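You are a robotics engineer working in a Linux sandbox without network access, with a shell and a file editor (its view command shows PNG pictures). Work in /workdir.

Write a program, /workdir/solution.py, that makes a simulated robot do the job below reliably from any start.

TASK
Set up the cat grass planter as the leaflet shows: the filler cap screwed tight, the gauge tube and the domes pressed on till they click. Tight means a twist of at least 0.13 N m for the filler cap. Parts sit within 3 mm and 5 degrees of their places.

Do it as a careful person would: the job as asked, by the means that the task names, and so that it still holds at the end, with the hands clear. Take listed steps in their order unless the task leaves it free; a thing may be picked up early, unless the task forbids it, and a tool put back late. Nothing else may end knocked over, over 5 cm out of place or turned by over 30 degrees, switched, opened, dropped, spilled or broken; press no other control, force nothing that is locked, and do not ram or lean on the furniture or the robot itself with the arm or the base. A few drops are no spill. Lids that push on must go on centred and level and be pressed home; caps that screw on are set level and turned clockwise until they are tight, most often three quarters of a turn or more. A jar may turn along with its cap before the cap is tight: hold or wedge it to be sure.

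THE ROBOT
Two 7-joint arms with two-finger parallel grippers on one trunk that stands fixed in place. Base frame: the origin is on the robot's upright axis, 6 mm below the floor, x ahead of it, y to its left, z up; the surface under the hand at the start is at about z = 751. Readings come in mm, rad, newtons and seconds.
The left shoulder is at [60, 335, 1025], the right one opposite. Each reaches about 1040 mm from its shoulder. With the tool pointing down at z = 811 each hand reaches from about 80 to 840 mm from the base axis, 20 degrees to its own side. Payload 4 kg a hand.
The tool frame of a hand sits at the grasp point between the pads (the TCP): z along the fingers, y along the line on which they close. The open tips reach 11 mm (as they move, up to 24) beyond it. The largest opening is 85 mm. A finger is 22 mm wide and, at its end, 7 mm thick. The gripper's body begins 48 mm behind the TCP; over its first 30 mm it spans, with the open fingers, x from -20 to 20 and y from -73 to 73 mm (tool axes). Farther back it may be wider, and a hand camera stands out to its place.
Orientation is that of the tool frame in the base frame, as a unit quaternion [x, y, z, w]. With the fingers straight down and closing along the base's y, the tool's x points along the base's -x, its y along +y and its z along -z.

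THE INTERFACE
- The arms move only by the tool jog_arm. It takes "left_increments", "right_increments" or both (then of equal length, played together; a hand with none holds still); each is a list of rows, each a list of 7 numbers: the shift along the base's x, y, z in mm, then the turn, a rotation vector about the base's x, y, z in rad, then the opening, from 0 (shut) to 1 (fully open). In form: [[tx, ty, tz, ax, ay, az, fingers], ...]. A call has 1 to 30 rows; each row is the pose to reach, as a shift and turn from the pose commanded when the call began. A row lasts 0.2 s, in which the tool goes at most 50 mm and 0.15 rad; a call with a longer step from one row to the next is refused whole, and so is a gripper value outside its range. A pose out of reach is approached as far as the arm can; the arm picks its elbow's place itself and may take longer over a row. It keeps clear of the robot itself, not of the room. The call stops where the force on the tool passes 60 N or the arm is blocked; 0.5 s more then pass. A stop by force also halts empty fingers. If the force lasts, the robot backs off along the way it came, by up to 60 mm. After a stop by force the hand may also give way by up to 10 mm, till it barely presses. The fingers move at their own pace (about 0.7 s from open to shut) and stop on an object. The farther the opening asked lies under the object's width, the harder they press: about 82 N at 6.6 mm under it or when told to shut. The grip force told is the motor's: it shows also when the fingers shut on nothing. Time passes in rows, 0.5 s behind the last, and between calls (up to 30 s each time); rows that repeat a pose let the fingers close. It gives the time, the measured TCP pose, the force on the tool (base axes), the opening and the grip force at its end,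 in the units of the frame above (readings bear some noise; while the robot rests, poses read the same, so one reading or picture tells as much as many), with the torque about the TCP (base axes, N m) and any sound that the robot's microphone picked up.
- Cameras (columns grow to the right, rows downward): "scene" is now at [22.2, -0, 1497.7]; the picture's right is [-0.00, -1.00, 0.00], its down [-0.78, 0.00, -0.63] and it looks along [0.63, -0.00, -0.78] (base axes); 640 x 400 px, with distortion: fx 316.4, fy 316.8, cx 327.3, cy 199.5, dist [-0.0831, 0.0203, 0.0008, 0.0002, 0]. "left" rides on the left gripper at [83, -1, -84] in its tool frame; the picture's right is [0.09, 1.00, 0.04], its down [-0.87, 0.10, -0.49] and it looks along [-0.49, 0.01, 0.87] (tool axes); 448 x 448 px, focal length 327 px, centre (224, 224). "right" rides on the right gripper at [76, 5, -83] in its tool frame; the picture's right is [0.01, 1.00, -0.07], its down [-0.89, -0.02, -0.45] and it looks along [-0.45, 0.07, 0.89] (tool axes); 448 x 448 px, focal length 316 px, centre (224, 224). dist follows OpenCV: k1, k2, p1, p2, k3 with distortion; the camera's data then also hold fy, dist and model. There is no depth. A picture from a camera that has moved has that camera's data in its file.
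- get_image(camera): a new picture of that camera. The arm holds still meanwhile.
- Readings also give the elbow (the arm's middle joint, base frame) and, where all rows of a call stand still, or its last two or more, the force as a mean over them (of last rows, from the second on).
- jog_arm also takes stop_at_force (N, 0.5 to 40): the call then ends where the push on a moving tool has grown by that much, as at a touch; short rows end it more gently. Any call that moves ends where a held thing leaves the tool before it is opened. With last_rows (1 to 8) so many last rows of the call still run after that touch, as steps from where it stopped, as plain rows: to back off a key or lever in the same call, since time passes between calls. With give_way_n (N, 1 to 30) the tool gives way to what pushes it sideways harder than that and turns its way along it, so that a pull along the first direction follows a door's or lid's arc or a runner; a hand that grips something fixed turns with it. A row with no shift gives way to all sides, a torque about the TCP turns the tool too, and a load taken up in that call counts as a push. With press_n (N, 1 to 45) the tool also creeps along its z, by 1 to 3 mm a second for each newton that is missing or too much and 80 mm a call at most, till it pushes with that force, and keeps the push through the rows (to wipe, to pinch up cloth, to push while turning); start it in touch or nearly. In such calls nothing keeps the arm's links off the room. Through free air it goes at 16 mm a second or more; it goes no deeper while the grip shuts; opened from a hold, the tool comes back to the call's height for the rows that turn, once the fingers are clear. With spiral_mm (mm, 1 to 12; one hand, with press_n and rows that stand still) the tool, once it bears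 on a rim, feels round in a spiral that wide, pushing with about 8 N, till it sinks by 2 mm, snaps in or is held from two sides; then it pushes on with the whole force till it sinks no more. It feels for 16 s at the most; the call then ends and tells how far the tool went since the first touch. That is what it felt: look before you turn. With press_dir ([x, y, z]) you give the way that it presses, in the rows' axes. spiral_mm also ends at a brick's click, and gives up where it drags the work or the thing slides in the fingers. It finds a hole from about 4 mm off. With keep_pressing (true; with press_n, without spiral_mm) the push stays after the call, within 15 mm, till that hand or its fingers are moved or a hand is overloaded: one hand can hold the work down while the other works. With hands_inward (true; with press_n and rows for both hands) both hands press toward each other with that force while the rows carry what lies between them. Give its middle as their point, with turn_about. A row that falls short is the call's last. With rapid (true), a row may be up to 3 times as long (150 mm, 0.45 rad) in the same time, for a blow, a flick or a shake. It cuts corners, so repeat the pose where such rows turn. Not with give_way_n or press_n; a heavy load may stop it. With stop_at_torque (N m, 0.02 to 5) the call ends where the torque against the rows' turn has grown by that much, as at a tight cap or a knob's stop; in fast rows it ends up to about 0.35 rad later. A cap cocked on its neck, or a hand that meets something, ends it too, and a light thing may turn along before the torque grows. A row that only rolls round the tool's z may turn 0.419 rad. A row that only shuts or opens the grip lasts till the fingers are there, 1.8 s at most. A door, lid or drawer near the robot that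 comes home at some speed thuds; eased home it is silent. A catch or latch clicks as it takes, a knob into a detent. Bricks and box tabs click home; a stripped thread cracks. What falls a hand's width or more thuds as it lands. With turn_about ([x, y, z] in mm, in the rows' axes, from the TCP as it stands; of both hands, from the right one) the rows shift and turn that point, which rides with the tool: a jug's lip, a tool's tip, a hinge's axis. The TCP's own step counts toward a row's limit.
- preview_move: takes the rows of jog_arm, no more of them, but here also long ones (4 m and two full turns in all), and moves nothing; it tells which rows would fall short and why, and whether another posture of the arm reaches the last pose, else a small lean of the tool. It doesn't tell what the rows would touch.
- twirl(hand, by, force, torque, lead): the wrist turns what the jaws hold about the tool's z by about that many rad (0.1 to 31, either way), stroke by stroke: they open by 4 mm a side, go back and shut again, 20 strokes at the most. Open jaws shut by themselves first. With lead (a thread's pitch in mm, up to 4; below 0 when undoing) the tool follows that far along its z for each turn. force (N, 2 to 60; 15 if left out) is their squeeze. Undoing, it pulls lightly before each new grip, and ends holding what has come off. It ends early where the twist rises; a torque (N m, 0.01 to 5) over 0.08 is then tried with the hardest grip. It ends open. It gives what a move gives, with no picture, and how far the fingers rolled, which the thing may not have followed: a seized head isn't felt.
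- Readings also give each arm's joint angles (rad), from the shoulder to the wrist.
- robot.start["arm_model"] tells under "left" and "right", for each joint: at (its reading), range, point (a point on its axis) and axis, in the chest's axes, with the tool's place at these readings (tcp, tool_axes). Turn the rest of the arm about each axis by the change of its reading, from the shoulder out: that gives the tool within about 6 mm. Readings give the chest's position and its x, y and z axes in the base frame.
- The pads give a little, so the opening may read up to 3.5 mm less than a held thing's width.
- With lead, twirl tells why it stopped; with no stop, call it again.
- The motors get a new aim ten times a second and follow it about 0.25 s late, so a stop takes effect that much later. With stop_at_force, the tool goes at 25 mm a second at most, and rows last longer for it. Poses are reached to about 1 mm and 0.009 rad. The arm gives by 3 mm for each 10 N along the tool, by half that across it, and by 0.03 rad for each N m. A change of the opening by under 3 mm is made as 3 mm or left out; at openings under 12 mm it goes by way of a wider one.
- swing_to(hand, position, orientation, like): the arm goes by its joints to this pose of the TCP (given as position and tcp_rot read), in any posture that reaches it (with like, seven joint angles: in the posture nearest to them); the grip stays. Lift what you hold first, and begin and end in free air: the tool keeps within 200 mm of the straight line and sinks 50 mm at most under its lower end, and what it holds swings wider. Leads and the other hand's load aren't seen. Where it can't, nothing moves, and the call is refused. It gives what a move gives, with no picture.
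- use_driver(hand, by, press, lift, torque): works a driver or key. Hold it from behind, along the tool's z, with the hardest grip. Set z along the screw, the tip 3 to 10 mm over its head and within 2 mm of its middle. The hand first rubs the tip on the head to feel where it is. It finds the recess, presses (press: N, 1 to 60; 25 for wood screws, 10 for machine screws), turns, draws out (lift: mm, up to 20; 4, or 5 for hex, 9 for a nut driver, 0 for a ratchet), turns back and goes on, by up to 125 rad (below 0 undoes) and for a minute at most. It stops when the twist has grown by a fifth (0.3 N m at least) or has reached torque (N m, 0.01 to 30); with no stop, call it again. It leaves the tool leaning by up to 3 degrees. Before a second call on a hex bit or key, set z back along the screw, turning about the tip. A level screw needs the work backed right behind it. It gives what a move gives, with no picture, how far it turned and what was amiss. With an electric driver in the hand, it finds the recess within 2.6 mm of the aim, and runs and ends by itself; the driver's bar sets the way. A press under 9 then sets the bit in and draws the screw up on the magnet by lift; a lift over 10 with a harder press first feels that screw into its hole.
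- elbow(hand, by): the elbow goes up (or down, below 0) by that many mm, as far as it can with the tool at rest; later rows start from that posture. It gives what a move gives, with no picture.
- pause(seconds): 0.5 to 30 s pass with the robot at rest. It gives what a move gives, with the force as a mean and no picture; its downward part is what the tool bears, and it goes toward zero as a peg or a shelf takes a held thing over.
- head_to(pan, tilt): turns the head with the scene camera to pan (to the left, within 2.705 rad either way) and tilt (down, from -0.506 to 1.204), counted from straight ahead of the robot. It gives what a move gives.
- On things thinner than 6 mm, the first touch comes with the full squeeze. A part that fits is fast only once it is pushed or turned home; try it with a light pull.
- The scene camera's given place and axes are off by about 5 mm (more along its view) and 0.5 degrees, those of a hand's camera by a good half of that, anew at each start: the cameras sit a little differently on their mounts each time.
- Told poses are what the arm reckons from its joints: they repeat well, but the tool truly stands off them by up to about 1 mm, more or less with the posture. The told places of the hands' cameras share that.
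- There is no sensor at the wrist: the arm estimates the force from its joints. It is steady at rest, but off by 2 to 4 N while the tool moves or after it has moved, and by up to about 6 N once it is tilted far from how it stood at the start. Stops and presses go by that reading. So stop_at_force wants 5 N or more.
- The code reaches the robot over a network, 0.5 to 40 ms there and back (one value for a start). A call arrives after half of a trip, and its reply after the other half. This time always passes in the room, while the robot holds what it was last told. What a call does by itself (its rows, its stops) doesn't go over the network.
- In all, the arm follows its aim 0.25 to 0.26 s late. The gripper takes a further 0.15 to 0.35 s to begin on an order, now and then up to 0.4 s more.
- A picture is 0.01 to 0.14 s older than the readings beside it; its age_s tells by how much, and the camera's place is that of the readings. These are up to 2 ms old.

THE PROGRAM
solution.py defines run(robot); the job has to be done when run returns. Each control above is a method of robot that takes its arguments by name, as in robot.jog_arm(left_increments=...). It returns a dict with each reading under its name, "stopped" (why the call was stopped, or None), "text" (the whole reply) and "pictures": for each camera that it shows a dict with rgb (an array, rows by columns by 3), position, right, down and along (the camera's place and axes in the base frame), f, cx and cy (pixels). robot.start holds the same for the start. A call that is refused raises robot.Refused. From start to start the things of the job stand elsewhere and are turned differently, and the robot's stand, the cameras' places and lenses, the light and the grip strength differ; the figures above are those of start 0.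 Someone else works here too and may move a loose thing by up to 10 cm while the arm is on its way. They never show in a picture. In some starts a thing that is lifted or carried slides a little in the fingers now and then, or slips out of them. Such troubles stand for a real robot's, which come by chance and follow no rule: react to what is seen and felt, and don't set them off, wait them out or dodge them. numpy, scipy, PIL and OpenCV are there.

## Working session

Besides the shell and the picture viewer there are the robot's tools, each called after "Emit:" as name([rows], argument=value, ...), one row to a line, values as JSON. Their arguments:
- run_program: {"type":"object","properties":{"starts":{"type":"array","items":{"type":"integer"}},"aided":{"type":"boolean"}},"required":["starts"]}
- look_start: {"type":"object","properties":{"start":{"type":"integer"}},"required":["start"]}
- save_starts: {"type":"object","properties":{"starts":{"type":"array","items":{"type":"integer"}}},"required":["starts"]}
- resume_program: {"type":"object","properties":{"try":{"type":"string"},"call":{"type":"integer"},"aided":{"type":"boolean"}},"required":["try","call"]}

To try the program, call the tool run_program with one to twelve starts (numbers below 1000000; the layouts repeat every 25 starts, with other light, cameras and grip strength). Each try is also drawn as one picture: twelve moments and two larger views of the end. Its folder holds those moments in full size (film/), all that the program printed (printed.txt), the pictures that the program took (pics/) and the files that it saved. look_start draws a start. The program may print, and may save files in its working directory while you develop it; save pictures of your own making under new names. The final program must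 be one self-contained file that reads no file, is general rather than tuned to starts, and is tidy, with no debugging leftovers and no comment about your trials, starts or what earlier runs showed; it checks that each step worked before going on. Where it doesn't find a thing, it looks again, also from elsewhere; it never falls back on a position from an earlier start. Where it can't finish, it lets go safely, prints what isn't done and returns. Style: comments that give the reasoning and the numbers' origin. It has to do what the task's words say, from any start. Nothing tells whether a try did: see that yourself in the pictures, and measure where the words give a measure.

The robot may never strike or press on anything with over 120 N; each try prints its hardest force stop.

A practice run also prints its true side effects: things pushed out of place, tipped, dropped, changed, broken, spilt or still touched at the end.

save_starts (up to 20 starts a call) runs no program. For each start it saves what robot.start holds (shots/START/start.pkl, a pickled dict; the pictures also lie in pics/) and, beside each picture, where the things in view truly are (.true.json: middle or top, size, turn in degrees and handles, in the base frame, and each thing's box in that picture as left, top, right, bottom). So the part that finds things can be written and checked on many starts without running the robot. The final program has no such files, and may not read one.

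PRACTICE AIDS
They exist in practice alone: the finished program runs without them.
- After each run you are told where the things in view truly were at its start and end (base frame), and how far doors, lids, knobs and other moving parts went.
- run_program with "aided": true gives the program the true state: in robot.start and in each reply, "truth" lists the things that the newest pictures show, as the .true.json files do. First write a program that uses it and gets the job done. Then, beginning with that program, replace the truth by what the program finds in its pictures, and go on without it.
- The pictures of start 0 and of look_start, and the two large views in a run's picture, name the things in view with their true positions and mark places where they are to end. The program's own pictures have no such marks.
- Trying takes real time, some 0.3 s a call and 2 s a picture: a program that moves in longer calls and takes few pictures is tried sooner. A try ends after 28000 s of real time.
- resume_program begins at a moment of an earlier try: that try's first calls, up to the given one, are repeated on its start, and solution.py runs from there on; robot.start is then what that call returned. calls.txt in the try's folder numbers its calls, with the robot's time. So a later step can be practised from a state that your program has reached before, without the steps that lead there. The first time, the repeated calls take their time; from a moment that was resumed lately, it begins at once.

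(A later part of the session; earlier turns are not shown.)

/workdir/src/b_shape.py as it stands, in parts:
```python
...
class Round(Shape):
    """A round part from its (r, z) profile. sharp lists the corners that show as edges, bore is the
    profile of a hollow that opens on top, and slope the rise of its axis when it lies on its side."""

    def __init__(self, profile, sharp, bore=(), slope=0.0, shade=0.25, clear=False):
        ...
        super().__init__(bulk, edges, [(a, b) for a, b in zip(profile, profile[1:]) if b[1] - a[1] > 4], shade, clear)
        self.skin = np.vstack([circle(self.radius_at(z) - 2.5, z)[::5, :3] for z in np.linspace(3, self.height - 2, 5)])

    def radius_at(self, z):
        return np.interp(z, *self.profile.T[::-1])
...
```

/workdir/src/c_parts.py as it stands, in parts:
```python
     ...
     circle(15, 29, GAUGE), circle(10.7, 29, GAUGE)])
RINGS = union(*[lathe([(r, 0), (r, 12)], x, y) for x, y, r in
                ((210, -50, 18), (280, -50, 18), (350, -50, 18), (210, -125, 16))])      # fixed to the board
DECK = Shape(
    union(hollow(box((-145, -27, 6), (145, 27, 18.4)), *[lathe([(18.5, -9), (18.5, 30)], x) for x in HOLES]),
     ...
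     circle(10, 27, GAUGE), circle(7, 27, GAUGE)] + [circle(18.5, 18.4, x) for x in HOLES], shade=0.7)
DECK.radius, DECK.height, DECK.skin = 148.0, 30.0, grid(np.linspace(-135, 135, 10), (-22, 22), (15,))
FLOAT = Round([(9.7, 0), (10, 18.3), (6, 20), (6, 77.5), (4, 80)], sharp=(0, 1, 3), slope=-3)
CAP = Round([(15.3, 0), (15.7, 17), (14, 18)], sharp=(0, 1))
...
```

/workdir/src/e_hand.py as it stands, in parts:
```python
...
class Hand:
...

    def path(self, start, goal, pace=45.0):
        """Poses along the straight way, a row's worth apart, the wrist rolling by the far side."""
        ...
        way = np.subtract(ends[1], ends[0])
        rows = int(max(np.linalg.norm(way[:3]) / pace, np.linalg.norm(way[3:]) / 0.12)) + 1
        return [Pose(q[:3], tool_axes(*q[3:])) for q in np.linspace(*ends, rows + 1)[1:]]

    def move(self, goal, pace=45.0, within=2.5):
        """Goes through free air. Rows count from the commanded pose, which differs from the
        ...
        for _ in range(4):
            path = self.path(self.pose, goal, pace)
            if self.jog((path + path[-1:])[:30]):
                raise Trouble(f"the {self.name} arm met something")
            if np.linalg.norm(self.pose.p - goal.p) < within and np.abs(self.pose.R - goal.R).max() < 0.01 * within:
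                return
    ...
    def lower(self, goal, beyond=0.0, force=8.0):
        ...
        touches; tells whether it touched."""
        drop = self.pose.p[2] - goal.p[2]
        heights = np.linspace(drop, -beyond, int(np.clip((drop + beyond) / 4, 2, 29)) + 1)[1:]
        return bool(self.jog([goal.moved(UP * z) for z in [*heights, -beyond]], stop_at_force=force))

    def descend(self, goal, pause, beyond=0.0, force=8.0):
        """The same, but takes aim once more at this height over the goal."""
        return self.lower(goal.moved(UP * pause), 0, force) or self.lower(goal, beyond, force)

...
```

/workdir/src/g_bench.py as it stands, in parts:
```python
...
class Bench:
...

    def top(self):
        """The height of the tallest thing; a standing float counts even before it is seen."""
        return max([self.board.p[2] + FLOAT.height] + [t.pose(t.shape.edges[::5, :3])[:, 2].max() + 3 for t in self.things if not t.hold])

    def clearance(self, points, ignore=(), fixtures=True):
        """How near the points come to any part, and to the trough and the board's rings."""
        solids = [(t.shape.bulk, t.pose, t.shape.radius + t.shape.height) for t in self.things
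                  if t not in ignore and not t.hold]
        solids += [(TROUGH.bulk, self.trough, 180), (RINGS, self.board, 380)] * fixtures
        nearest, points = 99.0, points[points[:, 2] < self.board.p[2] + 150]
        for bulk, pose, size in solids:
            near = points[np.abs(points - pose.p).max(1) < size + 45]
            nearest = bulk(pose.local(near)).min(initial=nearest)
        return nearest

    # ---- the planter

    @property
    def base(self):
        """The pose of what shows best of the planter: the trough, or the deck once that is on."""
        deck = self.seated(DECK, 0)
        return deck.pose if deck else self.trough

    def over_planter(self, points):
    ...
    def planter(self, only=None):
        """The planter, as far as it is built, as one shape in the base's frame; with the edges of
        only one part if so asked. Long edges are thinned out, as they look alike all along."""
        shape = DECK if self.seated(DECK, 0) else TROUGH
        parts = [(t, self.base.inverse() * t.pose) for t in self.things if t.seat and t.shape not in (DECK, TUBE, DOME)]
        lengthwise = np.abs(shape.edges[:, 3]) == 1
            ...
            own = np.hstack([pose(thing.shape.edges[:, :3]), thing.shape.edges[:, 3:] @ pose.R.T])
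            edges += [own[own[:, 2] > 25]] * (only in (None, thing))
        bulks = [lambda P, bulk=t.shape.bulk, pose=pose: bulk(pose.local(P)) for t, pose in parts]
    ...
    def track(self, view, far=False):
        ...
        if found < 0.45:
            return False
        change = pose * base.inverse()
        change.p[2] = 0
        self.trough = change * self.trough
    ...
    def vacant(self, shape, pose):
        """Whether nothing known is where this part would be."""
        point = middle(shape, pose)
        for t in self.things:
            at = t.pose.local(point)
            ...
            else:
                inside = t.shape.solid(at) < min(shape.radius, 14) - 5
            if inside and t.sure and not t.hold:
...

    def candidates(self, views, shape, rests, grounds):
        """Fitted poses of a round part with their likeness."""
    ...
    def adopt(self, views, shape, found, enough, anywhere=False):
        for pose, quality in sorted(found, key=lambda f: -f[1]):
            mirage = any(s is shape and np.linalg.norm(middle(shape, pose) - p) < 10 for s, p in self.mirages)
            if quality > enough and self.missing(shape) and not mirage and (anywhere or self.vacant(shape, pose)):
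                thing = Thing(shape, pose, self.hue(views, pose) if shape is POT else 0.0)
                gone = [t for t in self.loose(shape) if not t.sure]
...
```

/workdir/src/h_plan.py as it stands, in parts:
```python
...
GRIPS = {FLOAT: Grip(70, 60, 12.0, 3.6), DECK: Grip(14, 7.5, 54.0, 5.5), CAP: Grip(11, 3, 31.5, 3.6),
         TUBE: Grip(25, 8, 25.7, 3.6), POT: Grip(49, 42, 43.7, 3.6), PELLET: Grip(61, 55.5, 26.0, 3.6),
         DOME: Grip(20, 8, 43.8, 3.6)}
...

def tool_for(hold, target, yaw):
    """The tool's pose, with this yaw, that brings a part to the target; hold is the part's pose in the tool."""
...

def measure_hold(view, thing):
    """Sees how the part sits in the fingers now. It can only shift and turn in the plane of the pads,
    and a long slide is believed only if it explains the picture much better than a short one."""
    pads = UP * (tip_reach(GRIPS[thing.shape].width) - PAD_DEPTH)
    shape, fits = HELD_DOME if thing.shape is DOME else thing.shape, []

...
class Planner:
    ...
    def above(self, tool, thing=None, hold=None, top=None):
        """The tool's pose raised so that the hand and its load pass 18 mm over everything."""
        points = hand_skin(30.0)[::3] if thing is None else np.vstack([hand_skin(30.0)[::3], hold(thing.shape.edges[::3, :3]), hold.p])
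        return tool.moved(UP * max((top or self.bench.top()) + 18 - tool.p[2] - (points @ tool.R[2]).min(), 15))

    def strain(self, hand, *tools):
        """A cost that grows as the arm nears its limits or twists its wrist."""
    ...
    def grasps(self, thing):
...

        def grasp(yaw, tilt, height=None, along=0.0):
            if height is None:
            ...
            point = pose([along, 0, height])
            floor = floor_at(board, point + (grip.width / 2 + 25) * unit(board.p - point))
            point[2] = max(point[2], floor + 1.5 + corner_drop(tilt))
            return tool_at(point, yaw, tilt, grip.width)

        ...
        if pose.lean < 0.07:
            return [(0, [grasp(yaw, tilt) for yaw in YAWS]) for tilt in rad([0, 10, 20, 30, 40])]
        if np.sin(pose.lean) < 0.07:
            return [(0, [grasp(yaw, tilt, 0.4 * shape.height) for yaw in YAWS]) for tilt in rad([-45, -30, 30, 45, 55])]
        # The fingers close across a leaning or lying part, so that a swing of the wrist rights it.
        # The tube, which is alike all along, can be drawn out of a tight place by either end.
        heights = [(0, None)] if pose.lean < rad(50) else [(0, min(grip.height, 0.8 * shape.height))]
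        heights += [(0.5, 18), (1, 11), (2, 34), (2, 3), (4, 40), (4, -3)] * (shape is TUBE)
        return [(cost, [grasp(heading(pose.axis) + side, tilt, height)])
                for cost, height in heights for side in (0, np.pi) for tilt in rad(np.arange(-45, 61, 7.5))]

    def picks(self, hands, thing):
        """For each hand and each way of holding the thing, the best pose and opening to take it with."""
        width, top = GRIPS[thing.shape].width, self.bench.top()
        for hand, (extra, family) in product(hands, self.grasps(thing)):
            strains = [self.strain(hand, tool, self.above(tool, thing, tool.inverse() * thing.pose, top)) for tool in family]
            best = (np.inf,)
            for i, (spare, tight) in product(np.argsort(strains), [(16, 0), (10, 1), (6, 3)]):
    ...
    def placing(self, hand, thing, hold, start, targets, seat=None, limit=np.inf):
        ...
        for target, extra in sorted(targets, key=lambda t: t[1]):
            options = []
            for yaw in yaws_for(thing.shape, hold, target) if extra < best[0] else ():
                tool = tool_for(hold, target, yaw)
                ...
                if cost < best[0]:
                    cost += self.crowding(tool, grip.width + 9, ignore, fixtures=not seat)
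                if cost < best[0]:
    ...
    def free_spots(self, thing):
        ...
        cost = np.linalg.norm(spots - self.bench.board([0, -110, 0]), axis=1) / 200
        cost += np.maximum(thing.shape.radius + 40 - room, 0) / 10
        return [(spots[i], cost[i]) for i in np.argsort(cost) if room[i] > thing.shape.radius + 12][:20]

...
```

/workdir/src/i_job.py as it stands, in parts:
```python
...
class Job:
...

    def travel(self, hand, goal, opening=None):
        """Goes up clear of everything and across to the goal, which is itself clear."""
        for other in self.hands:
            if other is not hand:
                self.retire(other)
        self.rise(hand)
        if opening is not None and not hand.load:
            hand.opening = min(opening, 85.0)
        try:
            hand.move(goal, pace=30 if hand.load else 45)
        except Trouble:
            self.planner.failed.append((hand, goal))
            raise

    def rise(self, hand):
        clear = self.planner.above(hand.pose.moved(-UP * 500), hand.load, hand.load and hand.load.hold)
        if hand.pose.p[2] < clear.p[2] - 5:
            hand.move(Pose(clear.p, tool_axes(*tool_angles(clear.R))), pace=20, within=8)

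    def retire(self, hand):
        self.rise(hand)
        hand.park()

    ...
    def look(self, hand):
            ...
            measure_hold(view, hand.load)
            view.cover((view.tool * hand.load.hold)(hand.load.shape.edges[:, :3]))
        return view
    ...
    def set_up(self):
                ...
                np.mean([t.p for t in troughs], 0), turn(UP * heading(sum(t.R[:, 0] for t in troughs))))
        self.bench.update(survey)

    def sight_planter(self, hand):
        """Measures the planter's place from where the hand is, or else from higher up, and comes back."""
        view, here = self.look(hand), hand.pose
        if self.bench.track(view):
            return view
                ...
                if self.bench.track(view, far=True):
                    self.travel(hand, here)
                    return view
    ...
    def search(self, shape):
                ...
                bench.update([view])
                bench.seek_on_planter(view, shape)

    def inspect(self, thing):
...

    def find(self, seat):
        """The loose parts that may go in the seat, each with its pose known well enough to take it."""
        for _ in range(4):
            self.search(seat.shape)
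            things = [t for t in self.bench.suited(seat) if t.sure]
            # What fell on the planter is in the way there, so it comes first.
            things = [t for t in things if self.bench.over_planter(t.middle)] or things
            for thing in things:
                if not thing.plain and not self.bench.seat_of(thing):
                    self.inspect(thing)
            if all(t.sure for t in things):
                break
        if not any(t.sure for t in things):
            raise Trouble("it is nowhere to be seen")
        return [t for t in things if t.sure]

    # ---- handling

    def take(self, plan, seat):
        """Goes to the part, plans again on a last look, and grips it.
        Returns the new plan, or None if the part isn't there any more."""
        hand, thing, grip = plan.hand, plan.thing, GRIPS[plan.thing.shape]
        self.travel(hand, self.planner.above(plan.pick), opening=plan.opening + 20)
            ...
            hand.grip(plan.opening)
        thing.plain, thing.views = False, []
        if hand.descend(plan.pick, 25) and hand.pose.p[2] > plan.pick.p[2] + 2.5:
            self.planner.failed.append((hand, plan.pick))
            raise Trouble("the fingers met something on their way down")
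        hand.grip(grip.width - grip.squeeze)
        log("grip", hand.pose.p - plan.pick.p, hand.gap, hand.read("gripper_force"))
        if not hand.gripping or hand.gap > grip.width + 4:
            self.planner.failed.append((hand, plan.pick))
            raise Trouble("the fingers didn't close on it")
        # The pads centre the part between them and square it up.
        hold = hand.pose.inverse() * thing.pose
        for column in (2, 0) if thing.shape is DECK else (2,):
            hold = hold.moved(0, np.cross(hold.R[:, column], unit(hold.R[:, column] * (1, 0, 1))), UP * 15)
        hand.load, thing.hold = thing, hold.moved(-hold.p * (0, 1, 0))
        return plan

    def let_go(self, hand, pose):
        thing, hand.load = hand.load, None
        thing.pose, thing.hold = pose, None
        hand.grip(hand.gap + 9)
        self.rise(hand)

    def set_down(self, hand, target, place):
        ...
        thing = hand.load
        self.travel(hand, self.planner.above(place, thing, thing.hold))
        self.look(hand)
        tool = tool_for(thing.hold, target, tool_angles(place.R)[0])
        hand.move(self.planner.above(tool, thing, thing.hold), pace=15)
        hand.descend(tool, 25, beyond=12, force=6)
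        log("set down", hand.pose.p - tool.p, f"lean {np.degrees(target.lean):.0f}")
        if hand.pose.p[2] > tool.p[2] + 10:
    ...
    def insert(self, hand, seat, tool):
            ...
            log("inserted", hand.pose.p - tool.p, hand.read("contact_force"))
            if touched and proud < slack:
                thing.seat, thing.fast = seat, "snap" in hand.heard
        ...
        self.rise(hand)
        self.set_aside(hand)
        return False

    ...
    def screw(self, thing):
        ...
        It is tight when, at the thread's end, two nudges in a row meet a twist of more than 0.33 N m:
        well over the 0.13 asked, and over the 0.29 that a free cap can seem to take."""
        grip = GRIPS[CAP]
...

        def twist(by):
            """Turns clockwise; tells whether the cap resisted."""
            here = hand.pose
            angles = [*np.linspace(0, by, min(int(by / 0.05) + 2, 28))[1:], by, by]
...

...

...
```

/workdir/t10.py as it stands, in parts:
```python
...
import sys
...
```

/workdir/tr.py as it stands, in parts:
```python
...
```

```bash
cd /workdir
cat > ed.py <<'EOF'
def sub(f,a,b):
    f='/workdir/src/'+f; s=open(f).read(); assert s.count(a)==1,(f,s.count(a),a); open(f,'w').write(s.replace(a,b))
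def between(f,a,z,b):
    """replace from the start of a up to (not including) z"""
    f='/workdir/src/'+f; s=open(f).read(); assert s.count(a)==1,(f,s.count(a),a); i=s.index(a); j=s.index(z,i+len(a)) if z else len(s); open(f,'w').write(s[:i]+b+s[j:])
EOF
python3 - <<'EOF'
from ed import *
sub('b_shape.py','''self.height - 2, 5)])
''','''self.height - 2, 5)])
        self.hull = np.vstack([circle(self.radius_at(z), z)[::4, :3] for z in [*self.profile[:, 1], *np.arange(12, self.height, 15)]])
''')
sub('b_shape.py','''the rise of its axis when it lies on its side."""''','''the rise of its axis when it lies on its side.
    skin holds points at which its colour shows, hull points all over its outside."""''')
between('c_parts.py','RINGS = union(','DECK = Shape(','''RING_PLACES = [(210, -50), (280, -50), (350, -50), (210, -125)]     # low rings that are fixed to the board
RINGS = union(*[lathe([(18, 0), (18, 12)], x, y) for x, y in RING_PLACES])
''')
sub('c_parts.py','''DECK.radius, DECK.height, DECK.skin = 148.0, 30.0, grid(np.linspace(-135, 135, 10), (-22, 22), (15,))
''','''DECK.radius, DECK.height = 148.0, 30.0
DECK.skin = grid(np.linspace(-135, 135, 10), (-22, 22), (15,))
DECK.hull = np.vstack([grid(np.linspace(-145, 145, 21), (-27, 0, 27), (3, 18.4)), grid((FILLER, GAUGE), (-10, 10), (0, 29.5))])
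''')
f='e_hand.py'
sub(f,'''    def move(self, goal, pace=45.0, within=2.5):''','''    def follow(self, path):
        path = path + path[-1:]
        for first in range(0, len(path), 30):
            if self.jog(path[first:first + 30]):
                raise Trouble(f"the {self.name} arm met something")

    def move(self, goal, pace=45.0, within=2.5):''')
sub(f,'''            path = self.path(self.pose, goal, pace)
            if self.jog((path + path[-1:])[:30]):
                raise Trouble(f"the {self.name} arm met something")
''','''            self.follow(self.path(self.pose, goal, pace))
''')
sub(f,'''    def path(self, start, goal, pace=45.0):''','''    def path(self, start, goal, pace=45.0, rows=None):''')
sub(f,'''        rows = int(max(np.linalg''','''        rows = rows or int(max(np.linalg''')
f='g_bench.py'
between(f,'    def top(self):','    def clearance','''    def top(self):
        """The height of the tallest thing; a standing float counts even before it is seen."""
        return max([self.board.p[2] + FLOAT.height] + [t.pose(t.shape.hull)[:, 2].max() for t in self.things if not t.hold])

    def skyline(self):
        """A function that tells the height of whatever is within about 10 mm of the spots under
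        some points. Off the board, and on it while a part is missing, anything may stand."""
        def cells(points):
            return np.clip(self.board.local(points)[..., :2] / 2 + 400, 0, 799).astype(np.int32)

        rim = TROUGH.edges[:, 2] > 50
        solids = [self.board(grid((-490, 490), (-700, 220)))] if not any(map(self.missing, KIT)) else []
        if solids:
            solids += [self.trough(TROUGH.edges[rim, :3]), self.trough(grid((-155, 155), (-50, 50), (6,)))]
            solids += [self.board(circle(18, 12, x, y)[:, :3]) for x, y in RING_PLACES]
            solids += [t.pose(t.shape.hull) for t in self.things if not t.hold]
        heights = np.full((800, 800), self.top(), np.float32)
        for points in sorted(solids, key=lambda points: points[:, 2].max()):
            cv2.fillConvexPoly(heights, cv2.convexHull(cells(points)), float(points[:, 2].max()))
        heights = cv2.dilate(heights, cv2.getStructuringElement(cv2.MORPH_ELLIPSE, (11, 11)))
        return lambda points: heights.T[tuple(np.moveaxis(cells(points), -1, 0))]

''')
sub(f,'''for t in self.things if t.seat and t.shape not in (DECK, TUBE, DOME)]''','''for t in self.things if t.seat and t.shape is not DECK]''')
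sub(f,'''(only in (None, thing))''','''(only in (None, thing) and thing.shape not in (TUBE, DOME))''')
sub(f,'''as they look alike all along."""''','''as they look alike all along.
        The tube and the domes show too faintly to count, and so does what is behind them."""''')
sub(f,'''        point = middle(shape, pose)
        for t in self.things:''','''        point, girth = middle(shape, pose), min(shape.radius, 14) - 5
        for t in self.things:''')
sub(f,'''t.shape.solid(at) < min(shape.radius, 14) - 5''','''t.shape.solid(at) < girth''')
sub(f,'''                return False
        return True
''','''                return False
        return TROUGH.bulk(self.trough.local(point)) > girth
''')
sub(f,'''            mirage = any(s is shape and np.linalg.norm(middle(shape, pose) - p) < 10 for s, p in self.mirages)
            if quality > enough and self.missing(shape) and not mirage and (anywhere or self.vacant(shape, pose)):
''','''            if quality > enough and self.missing(shape) and not self.mirage(shape, pose) and (anywhere or self.vacant(shape, pose)):
''')
sub(f,'''    def candidates(self''','''    def mirage(self, shape, pose):
        return any(s is shape and np.linalg.norm(middle(shape, pose) - point) < 10 for s, point in self.mirages)

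    def candidates(self''')
f='h_plan.py'
between(f,'def tool_for(','def measure_hold','''def endwise(hold):
    """Whether a part is held by its two ends; hold is its pose in the tool."""
    return abs(hold.axis[1]) > 0.7


def span(shape, hold):
    return shape.height if endwise(hold) else GRIPS[shape].width


def tool_for(hold, target, yaw):
    """The tool's pose, with this yaw, that brings a part to the target."""
    tilt = wrap(np.arctan2(hold.axis[0], -hold.axis[2]) - np.arctan2(target.axis @ level(yaw), target.axis[2]))
    R = tool_axes(yaw, rad(15) if endwise(hold) else tilt)
    return Pose(target.p - R @ hold.p, R)


def yaws_for(shape, hold, target):
    """The yaws with which a part can be put there: any at all for a round one that is to stand."""
    if shape is DECK:
        return [heading(target.R[:, 0]) - heading(tool_for(hold, target, 0).R @ hold.R[:, 0])]
    if np.sin(target.lean) < 0.1:
        return [] if endwise(hold) else YAWS
    return heading(target.axis) + np.array([np.sign(hold.axis[1]) * np.pi / 2] if endwise(hold) else [0, np.pi])


def gripped(thing, tool):
    """A part's pose in the tool once the pads have squared it up and centred it between them."""
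    hold, centre = tool.inverse() * thing.pose, tool.local(thing.middle)
    for column in (2, 0) if thing.shape is DECK else () if endwise(hold) else (2,):
        hold = hold.moved(0, np.cross(hold.R[:, column], unit(hold.R[:, column] * (1, 0, 1))), centre)
    return hold.moved(-centre * (0, 1, 0))


''')
sub(f,'''tip_reach(GRIPS[thing.shape].width) - PAD_DEPTH)
    shape, fits''','''tip_reach(span(thing.shape, thing.hold)) - PAD_DEPTH)
    shape, fits''')
sub(f,'''np.vstack([hand_skin(30.0)[::3], hold(thing.shape.edges[::3, :3]), hold.p])''','''np.vstack([hand_skin(30.0)[::3], hold(thing.shape.hull)])''')
sub(f,'''    def strain(self''','''    def route(self, hand, goal):
        """The poses along which to carry the load to the goal. A part that falls far may bounce off
        the table, whose edge is just before the board's; so of a sheaf of curves, each 14 mm over
        whatever lies under it, this takes the one that keeps lowest and farthest from that edge."""
        start, board, skyline = hand.pose, self.bench.board, self.bench.skyline()
        load = hand.load.hold(hand.load.shape.hull)
        turns = np.array([pose.R for pose in [start] + hand.path(start, goal, rows=100)])
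        spread = np.vstack([load, hand_skin(round(hand.gap))[::2]]) @ turns.transpose(0, 2, 1)
        s, ways = np.linspace(0, 1, len(turns))[:, None], []
        for pull in [(start.p + goal.p) / 2, *board(grid(np.arange(-360, 361, 90), (-110, 0, 110)))]:
            way = ((1 - s) ** 2 * start.p + 2 * s * (1 - s) * pull + s ** 2 * goal.p) * (1, 1, 0)
            run = np.cumsum(np.linalg.norm(np.gradient(way, axis=0), axis=1) + 1)
            need = (skyline(way[:, None] + spread) + 14 - spread[..., 2]).max(1)
            need[[0, -1]] = np.maximum(need[[0, -1]], [start.p[2], goal.p[2]])
            way[:, 2] = (need - 2 * np.maximum(np.abs(run - run[:, None]) - 8, 0)).max(1)
            fall = way[:, 2] + spread[:, :len(load), 2].min(1) - board.p[2]
            peril = 1 + 6 * np.exp(-np.maximum(board.local(way)[:, 1] + BOARD_HALF[1], 0) / 70)
            ways.append((((fall + 10) * peril * np.gradient(run)).sum(), way))
        for _, way in sorted(ways, key=lambda w: w[0]):
            if all(hand.ease(Pose(p, R)) > -0.03 for p, R in zip(way[::4], turns[::4])):
                poses = hand.path(start, Pose(way[0], start.R), 15)
                for pose in map(Pose, way, turns):
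                    if np.linalg.norm(pose.p - poses[-1].p) > 18 or np.abs(pose.R - poses[-1].R).max() > 0.06:
                        poses += hand.path(poses[-1], pose)
                return poses + hand.path(poses[-1], pose)
        over = [self.above(pose.moved(-UP * 15), hand.load, hand.load.hold) for pose in (start, goal)]
        return hand.path(start, over[0], 20) + hand.path(*over, 30)

    def strain(self''')
sub(f,'''def grasp(yaw, tilt, height=None, along=0.0):''','''def grasp(yaw, tilt, height=None, along=0.0, width=grip.width, lowest=1.5):''')
sub(f,'''(grip.width / 2 + 25) * unit(board.p - point))
            point[2] = max(point[2], floor + 1.5 + corner_drop(tilt))
            return tool_at(point, yaw, tilt, grip.width)''','''(width / 2 + 25) * unit(board.p - point))
            point[2] = max(point[2], floor + lowest + corner_drop(tilt))
            return tool_at(point, yaw, tilt, width)''')
sub(f,'''rad([0, 10, 20, 30, 40])]
        if np.sin''','''rad([0, 10, 20, 30, 40, 50])]
        if np.sin''')
between(f,'''        # The tube, which is alike''','''    def picks''','''        heights = [(0, None)] if pose.lean < rad(50) else [(0, min(grip.height, 0.8 * shape.height))]
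        heights += [(0.5, 18), (1, 11), (2, 32), (2, 5)] * (shape is TUBE)
        ways = [(cost, [grasp(heading(pose.axis) + side, tilt, height)])
                for cost, height in heights for side in (0, np.pi) for tilt in rad(np.arange(-45, 61, 7.5))]
        if abs(pose.axis[2]) < 0.25 and shape.height < 70:
            # Out of a tight place, as between two of the board's rings, it comes by its ends.
            ways += [(4, [grasp(heading(pose.axis) + side, tilt, shape.height / 2, width=shape.height, lowest=14)])
                     for side in rad([90, -90]) for tilt in rad([0, 15, 30])]
        return ways

''')
sub(f,'''        width, top = GRIPS[thing.shape].width, self.bench.top()
        for hand, (extra, family) in product(hands, self.grasps(thing)):
''','''        top = self.bench.top()
        for hand, (extra, family) in product(hands, self.grasps(thing)):
            width = span(thing.shape, family[0].inverse() * thing.pose)
''')
sub(f,'''self.crowding(tool, grip.width + 9,''','''self.crowding(tool, span(thing.shape, hold) + 9,''')
sub(f,'''        cost += np.maximum(thing.shape.radius + 40 - room, 0) / 10
''','''        cost += np.maximum(thing.shape.radius + 40 - room, 0) / 10 + np.maximum(spots[:, 0] - 760, 0) / 40
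''')
sub(f,'''PELLET: Grip(61, 55.5, 26.0, 3.6)''','''PELLET: Grip(61, 55.5, 26.0, 4.4)''')
f='i_job.py'
between(f,'    def travel(','    def retire(','''    def travel(self, hand, goal, opening=None):
        """Goes over everything to the goal, which is itself clear; a load may end up higher."""
        for other in self.hands:
            if other is not hand:
                self.retire(other)
        try:
            if hand.load:
                hand.follow(self.planner.route(hand, goal))
            else:
                self.rise(hand)
                hand.opening = min(opening, 85.0)
                hand.move(goal)
        except Trouble:
            self.planner.failed += [(hand, goal)] * (hand.gripping or not hand.load)
            raise

    def rise(self, hand):
        clear = self.planner.above(hand.pose.moved(-UP * 500))
        if hand.pose.p[2] < clear.p[2] - 5:
            hand.move(Pose(clear.p, tool_axes(*tool_angles(clear.R))), pace=20, within=8)

''')
sub(f,'''(hand.load.shape.edges[:, :3]))''','''(hand.load.shape.hull))''')
sub(f,'''        self.bench.update(survey)
''','''        self.bench.update(survey)
        for shape in KIT:
            self.search(shape)
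''')
sub(f,'''view, here = self.look(hand), hand.pose
''','''view, here, opening = self.look(hand), hand.pose, hand.opening
''')
sub(f,'''self.travel(hand, here)''','''self.travel(hand, here, opening)''')
sub(f,'''                bench.seek_on_planter(view, shape)
''','''                if last:
                    bench.seek_on_planter(view, shape)
''')
between(f,'    def find(self','    # ---- handling','''    def find(self, seat):
        """The loose parts that may go in the seat, each with its pose known well enough to take it."""
        bench, shape = self.bench, seat.shape
        for _ in range(3):
            if not bench.suited(seat) or not all(t.sure for t in bench.loose(shape)):
                self.search(shape)
            for thing in [t for t in bench.loose(shape) if not t.sure]:
                # What shows nowhere may have dropped into its seat; a touch will tell.
                if shape in (DECK, POT) or bench.mirage(shape, bench.seat_pose(seat)):
                    bench.things.remove(thing)
                else:
                    thing.pose, thing.sure = bench.seat_pose(seat), True
            # What fell on the planter is in the way there, so it comes first.
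            things = [t for t in bench.suited(seat) if bench.over_planter(t.middle)] or bench.suited(seat)
            for thing in things:
                if not thing.plain and not bench.seat_of(thing):
                    self.inspect(thing)
            if things and all(t.sure for t in things):
                return things
        raise Trouble("it is nowhere to be seen")

''')
between(f,'''        thing.plain, thing.views = False, []
''','    def let_go','''        thing.plain, thing.views = False, []
        # With the finger tips just over the part, a glance tells whether it is still there.
        tips = plan.pick(hand_skin(round(plan.opening)))[:, 2].min()
        touched = hand.lower(plan.pick.moved(UP * (thing.pose(thing.shape.hull)[:, 2].max() + 6 - tips)))
        pose, quality = self.bench.refine([self.look(hand)], thing.shape, thing.pose)
        log("glance", NAMES[thing.shape], pose.p - thing.pose.p, f"q {quality:.2f}")
        if quality < 0.5 * KIT[thing.shape][1]:
            thing.sure = False
            return None
        width = span(thing.shape, plan.pick.inverse() * thing.pose)
        if (touched or hand.lower(plan.pick)) and hand.pose.p[2] > plan.pick.p[2] + 2.5:
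            self.planner.failed.append((hand, plan.pick))
            raise Trouble("the fingers met something on their way down")
        hand.grip(width - grip.squeeze)
        log("grip", hand.pose.p - plan.pick.p, hand.gap, hand.read("gripper_force"))
        if not hand.gripping or hand.gap > width + 4:
            self.planner.failed.append((hand, plan.pick))
            raise Trouble("the fingers didn't close on it")
        hand.load, thing.hold = thing, gripped(thing, hand.pose)
        return plan

''')
between(f,'''        self.travel(hand, self.planner.above(place, thing, thing.hold))
''','''        log("set down"''','''        self.travel(hand, place)
        self.look(hand)
        tool = tool_for(thing.hold, target, tool_angles(place.R)[0])
        hand.lower(tool, beyond=12, force=6)
''')
sub(f,'''            hand.move(self.planner.above(tool, thing, thing.hold), pace=15)
''','')
sub(f,'''            if touched and proud < slack:''','''            # Parts that go in deep drop the rest of the way once they are let go.
            if touched and proud < slack + 2.5 * (shape not in (DECK, CAP, DOME)):''')
sub(f,'''        self.rise(hand)
        self.set_aside(hand)
        return False''','''        self.set_aside(hand)
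        return False''')
sub(f,'''                self.rise(hand)
                self.set_aside(hand)''','''                self.set_aside(hand)''')
between(f,'''        def twist(by):''','''        options = []
        for hand, tilt, half''','''        def twist(by):
            """Turns clockwise, and returns the twist that it met."""
            hand.push(15)
            here = hand.pose
            angles = [*np.linspace(0, by, min(int(by / 0.05) + 2, 28))[1:], by, by]
            stopped = hand.jog([here.moved(-UP * PITCH * a / (2 * np.pi), -UP * a, thing.pose.p) for a in angles], stop_at_torque=0.45)
            self.screwed += wrap(tool_angles(here.R)[0] - tool_angles(hand.pose.R)[0])
            log("twist", f"{np.degrees(by):.0f} {np.degrees(self.screwed):.0f}", bool(stopped), hand.read("torque")[2], hand.read("contact_force"), hand.gap, hand.read("gripper_force"))
            return 0.45 if stopped else hand.read("torque")[2]

''')
between(f,'''        resisted = 0
''','''        thing.pose = thing.pose.moved(-UP * PITCH''','''        met = [0.0] * 6
        while not thing.fast:
            hand.move(tool(first, tilt), pace=10)
            hand.grip(grip.width - 8)
            if abs(hand.gap - grip.width) > 3:
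                thing.seat, thing.sure, self.screwed = None, False, 0.0
                raise Trouble("it isn't on its neck")
            began = self.screwed
            for _ in range(10):
                left = stroke - (self.screwed - began)
                if left > 0.15 and not thing.fast:
                    met.append(twist(np.clip(THREAD - 0.15 - self.screwed, 0.2, left)) * (self.screwed > THREAD - 0.1))
                    thing.fast = min(met[-2:]) > 0.33 or np.mean(met[-6:]) > 0.2
            hand.push(1)
            hand.grip(grip.width + 14)
            if not thing.fast and not began + 0.3 < self.screwed < 2.2 * THREAD:
                raise Trouble("it doesn't run down its thread")
''')
sub(f,'''        well over the 0.13 asked, and over the 0.29 that a free cap can seem to take."""''','''        well over the 0.13 asked, and over the 0.29 that a free cap can seem to take. Where the pads
        slide before that, six nudges have to meet 0.2 N m on average."""''')
between(f,'def run(robot):',None,'''def run(robot):
    job, undone = Job(robot), list(STEPS)
    if job.attempt("survey", job.set_up):
        job.attempt("parts at the edge", job.secure)
        for seat in STEPS:
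            log("==", seat.name)
            if job.attempt(seat.name, job.install, seat):
                undone.remove(seat)
            elif not job.bench.seated(seat.shape, seat.x):
                break
    job.attempt("withdrawing", job.withdraw)
    print("Not done: " + ", ".join(seat.name for seat in undone) if undone else "The planter is set up.")
''')
between('e_hand.py','''        drop = self.pose.p[2]''','''    def descend''','''        drop = self.pose.p[2] - goal.p[2]
        if np.linalg.norm((self.pose.p - goal.p)[:2]) > 4 or np.abs(self.pose.R - goal.R).max() > 0.04:
            self.move(goal.moved(UP * drop), pace=15)
        heights = np.linspace(drop, -beyond, int(np.clip((drop + beyond) / 4, 2, 28)) + 1)
        return bool(self.jog([goal.moved(UP * z) for z in [*heights, -beyond]], stop_at_force=force))

''')
EOF
./build.sh; python3 t10.py 4 5 11 0 2>&1 | cut -c1-250
```

```text
1764 solution.py
Traceback (most recent call last):
  File "/workdir/t10.py", line 14, in <module>
    J=Job(R); J.bench=B=Bench(T); J.planner=Planner(B); hues=[52,120,27]
  File "<string>", line 1317, in __init__
AttributeError: type object 'R' has no attribute 'Refused'
```

```bash
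cd /workdir && sed -i 's/^class R: start={}/class R: start={}; Refused=KeyError/' t10.py && python3 - <<'EOF'
s=open('t10.py').read()
s=s.replace("            th.pose=plan.target\n","""            if os.environ.get('ROUTE'):
                h=plan.hand; h.readings.update({h.name+'_position':plan.pick.p,h.name+'_tcp_rot':Rotation.from_matrix(plan.pick.R).as_quat(),h.name+'_finger_gap':GRIPS[th.shape].width}); h.load=th; th.hold=gripped(th,plan.pick); t1=time.time()
                way=J.planner.route(h,J.planner.above(plan.place,th,th.hold) if plan.seat else plan.place)
                st=[(np.linalg.norm(a.p-b.p),Rotation.from_matrix(a.R@b.R.T).magnitude()) for a,b in zip([plan.pick]+way,way)]
                print(NAMES[th.shape],f'{time.time()-t1:.1f}s',np.max(st,0).round(2),' '.join('%d,%d,%d'%(*T.local(w.p)[:2],(w*th.hold)(th.shape.hull)[:,2].min()-T.p[2]) for w in way[::3]+way[-1:])); h.load=th.hold=None
            th.pose=plan.target
""").replace("import sys","import sys,os")
open('t10.py','w').write(s)
EOF
python3 t10.py 4 5 11 2>&1 | cut -c1-250; ROUTE=1 python3 t10.py 0 | cut -c1-200
```

```text
4 tub*:r30>15/11.2 tub:r-45>45/1.8 3
5 tub:r-30>60/5.4 4
11 dec*:l0>0/4.3 tub:r-30>60/4.0 2
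float 0.1s [26.22  0.02] -122,-169,14 -110,-153,43 -73,-108,43 -35,-69,20 -11,-50,75 38,-19,75 94,-3,75 115,-2,98
deck 0.1s [22.    0.02] 30,-124,14 9,-88,38 4,-55,87 3,-2,106 3,0,106
cap 0.1s [21.41  0.07] -292,-95,14 -271,-50,14 -235,-22,21 -201,-9,55 -167,-3,99 -116,0,106 -116,0,106
tube 0.0s [16.23  0.09] 256,-5,8 258,-4,18 255,-3,34 249,-2,58 238,-2,60 222,-1,78 202,-1,78 177,-2,88 148,-2,102 126,-2,116 126,-2,116
pot 0.0s [23.06  0.03] -175,-148,14 -128,-119,14 -96,-84,30 -83,-64,85 -63,-20,99 -57,-3,130
pot 0.1s [27.45  0.05] -301,4,14 -244,29,14 -196,45,39 -145,54,59 -94,53,73 -51,39,106 -9,6,115 -1,-2,130
pot 0.1s [27.12  0.04] -268,-137,14 -206,-129,14 -151,-119,14 -90,-103,14 -36,-82,14 -2,-64,68 33,-36,99 60,-2,130 60,-2,130
pellet 0.0s [24.81  0.07] 200,18,14 152,47,20 108,58,20 62,55,20 32,47,83 -12,26,106 -52,0,127 -58,-5,130
pellet 0.0s [23.83  0.07] 322,4,14 267,21,14 201,39,14 140,50,20 84,54,20 47,50,50 25,40,99 7,19,106 3,-5,130 3,-5,130
pellet 0.0s [26.17  0.02] 362,-110,14 334,-54,26 302,-12,14 253,22,14 197,35,26 177,35,79 142,29,123 84,8,126 64,-2,130
dome 0.0s [24.59  0.07] -378,34,14 -313,50,14 -255,60,14 -197,64,36 -146,61,70 -101,47,99 -67,8,117 -63,-2,130
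dome 0.0s [22.55  0.08] 392,-2,14 341,21,14 280,41,14 227,51,14 184,53,58 149,51,99 100,42,103 48,23,117 2,-1,141 2,-1,141
dome 0.0s [27.2  0.1] -383,-144,14 -376,-101,14 -362,-64,14 -342,-33,14 -308,-4,14 -274,13,14 -233,25,14 -197,30,80 -145,31,112 -87,26,137 -22,15,137 48,0,138 57,-2,141
0 tub:r-45>45/5.0 4
```

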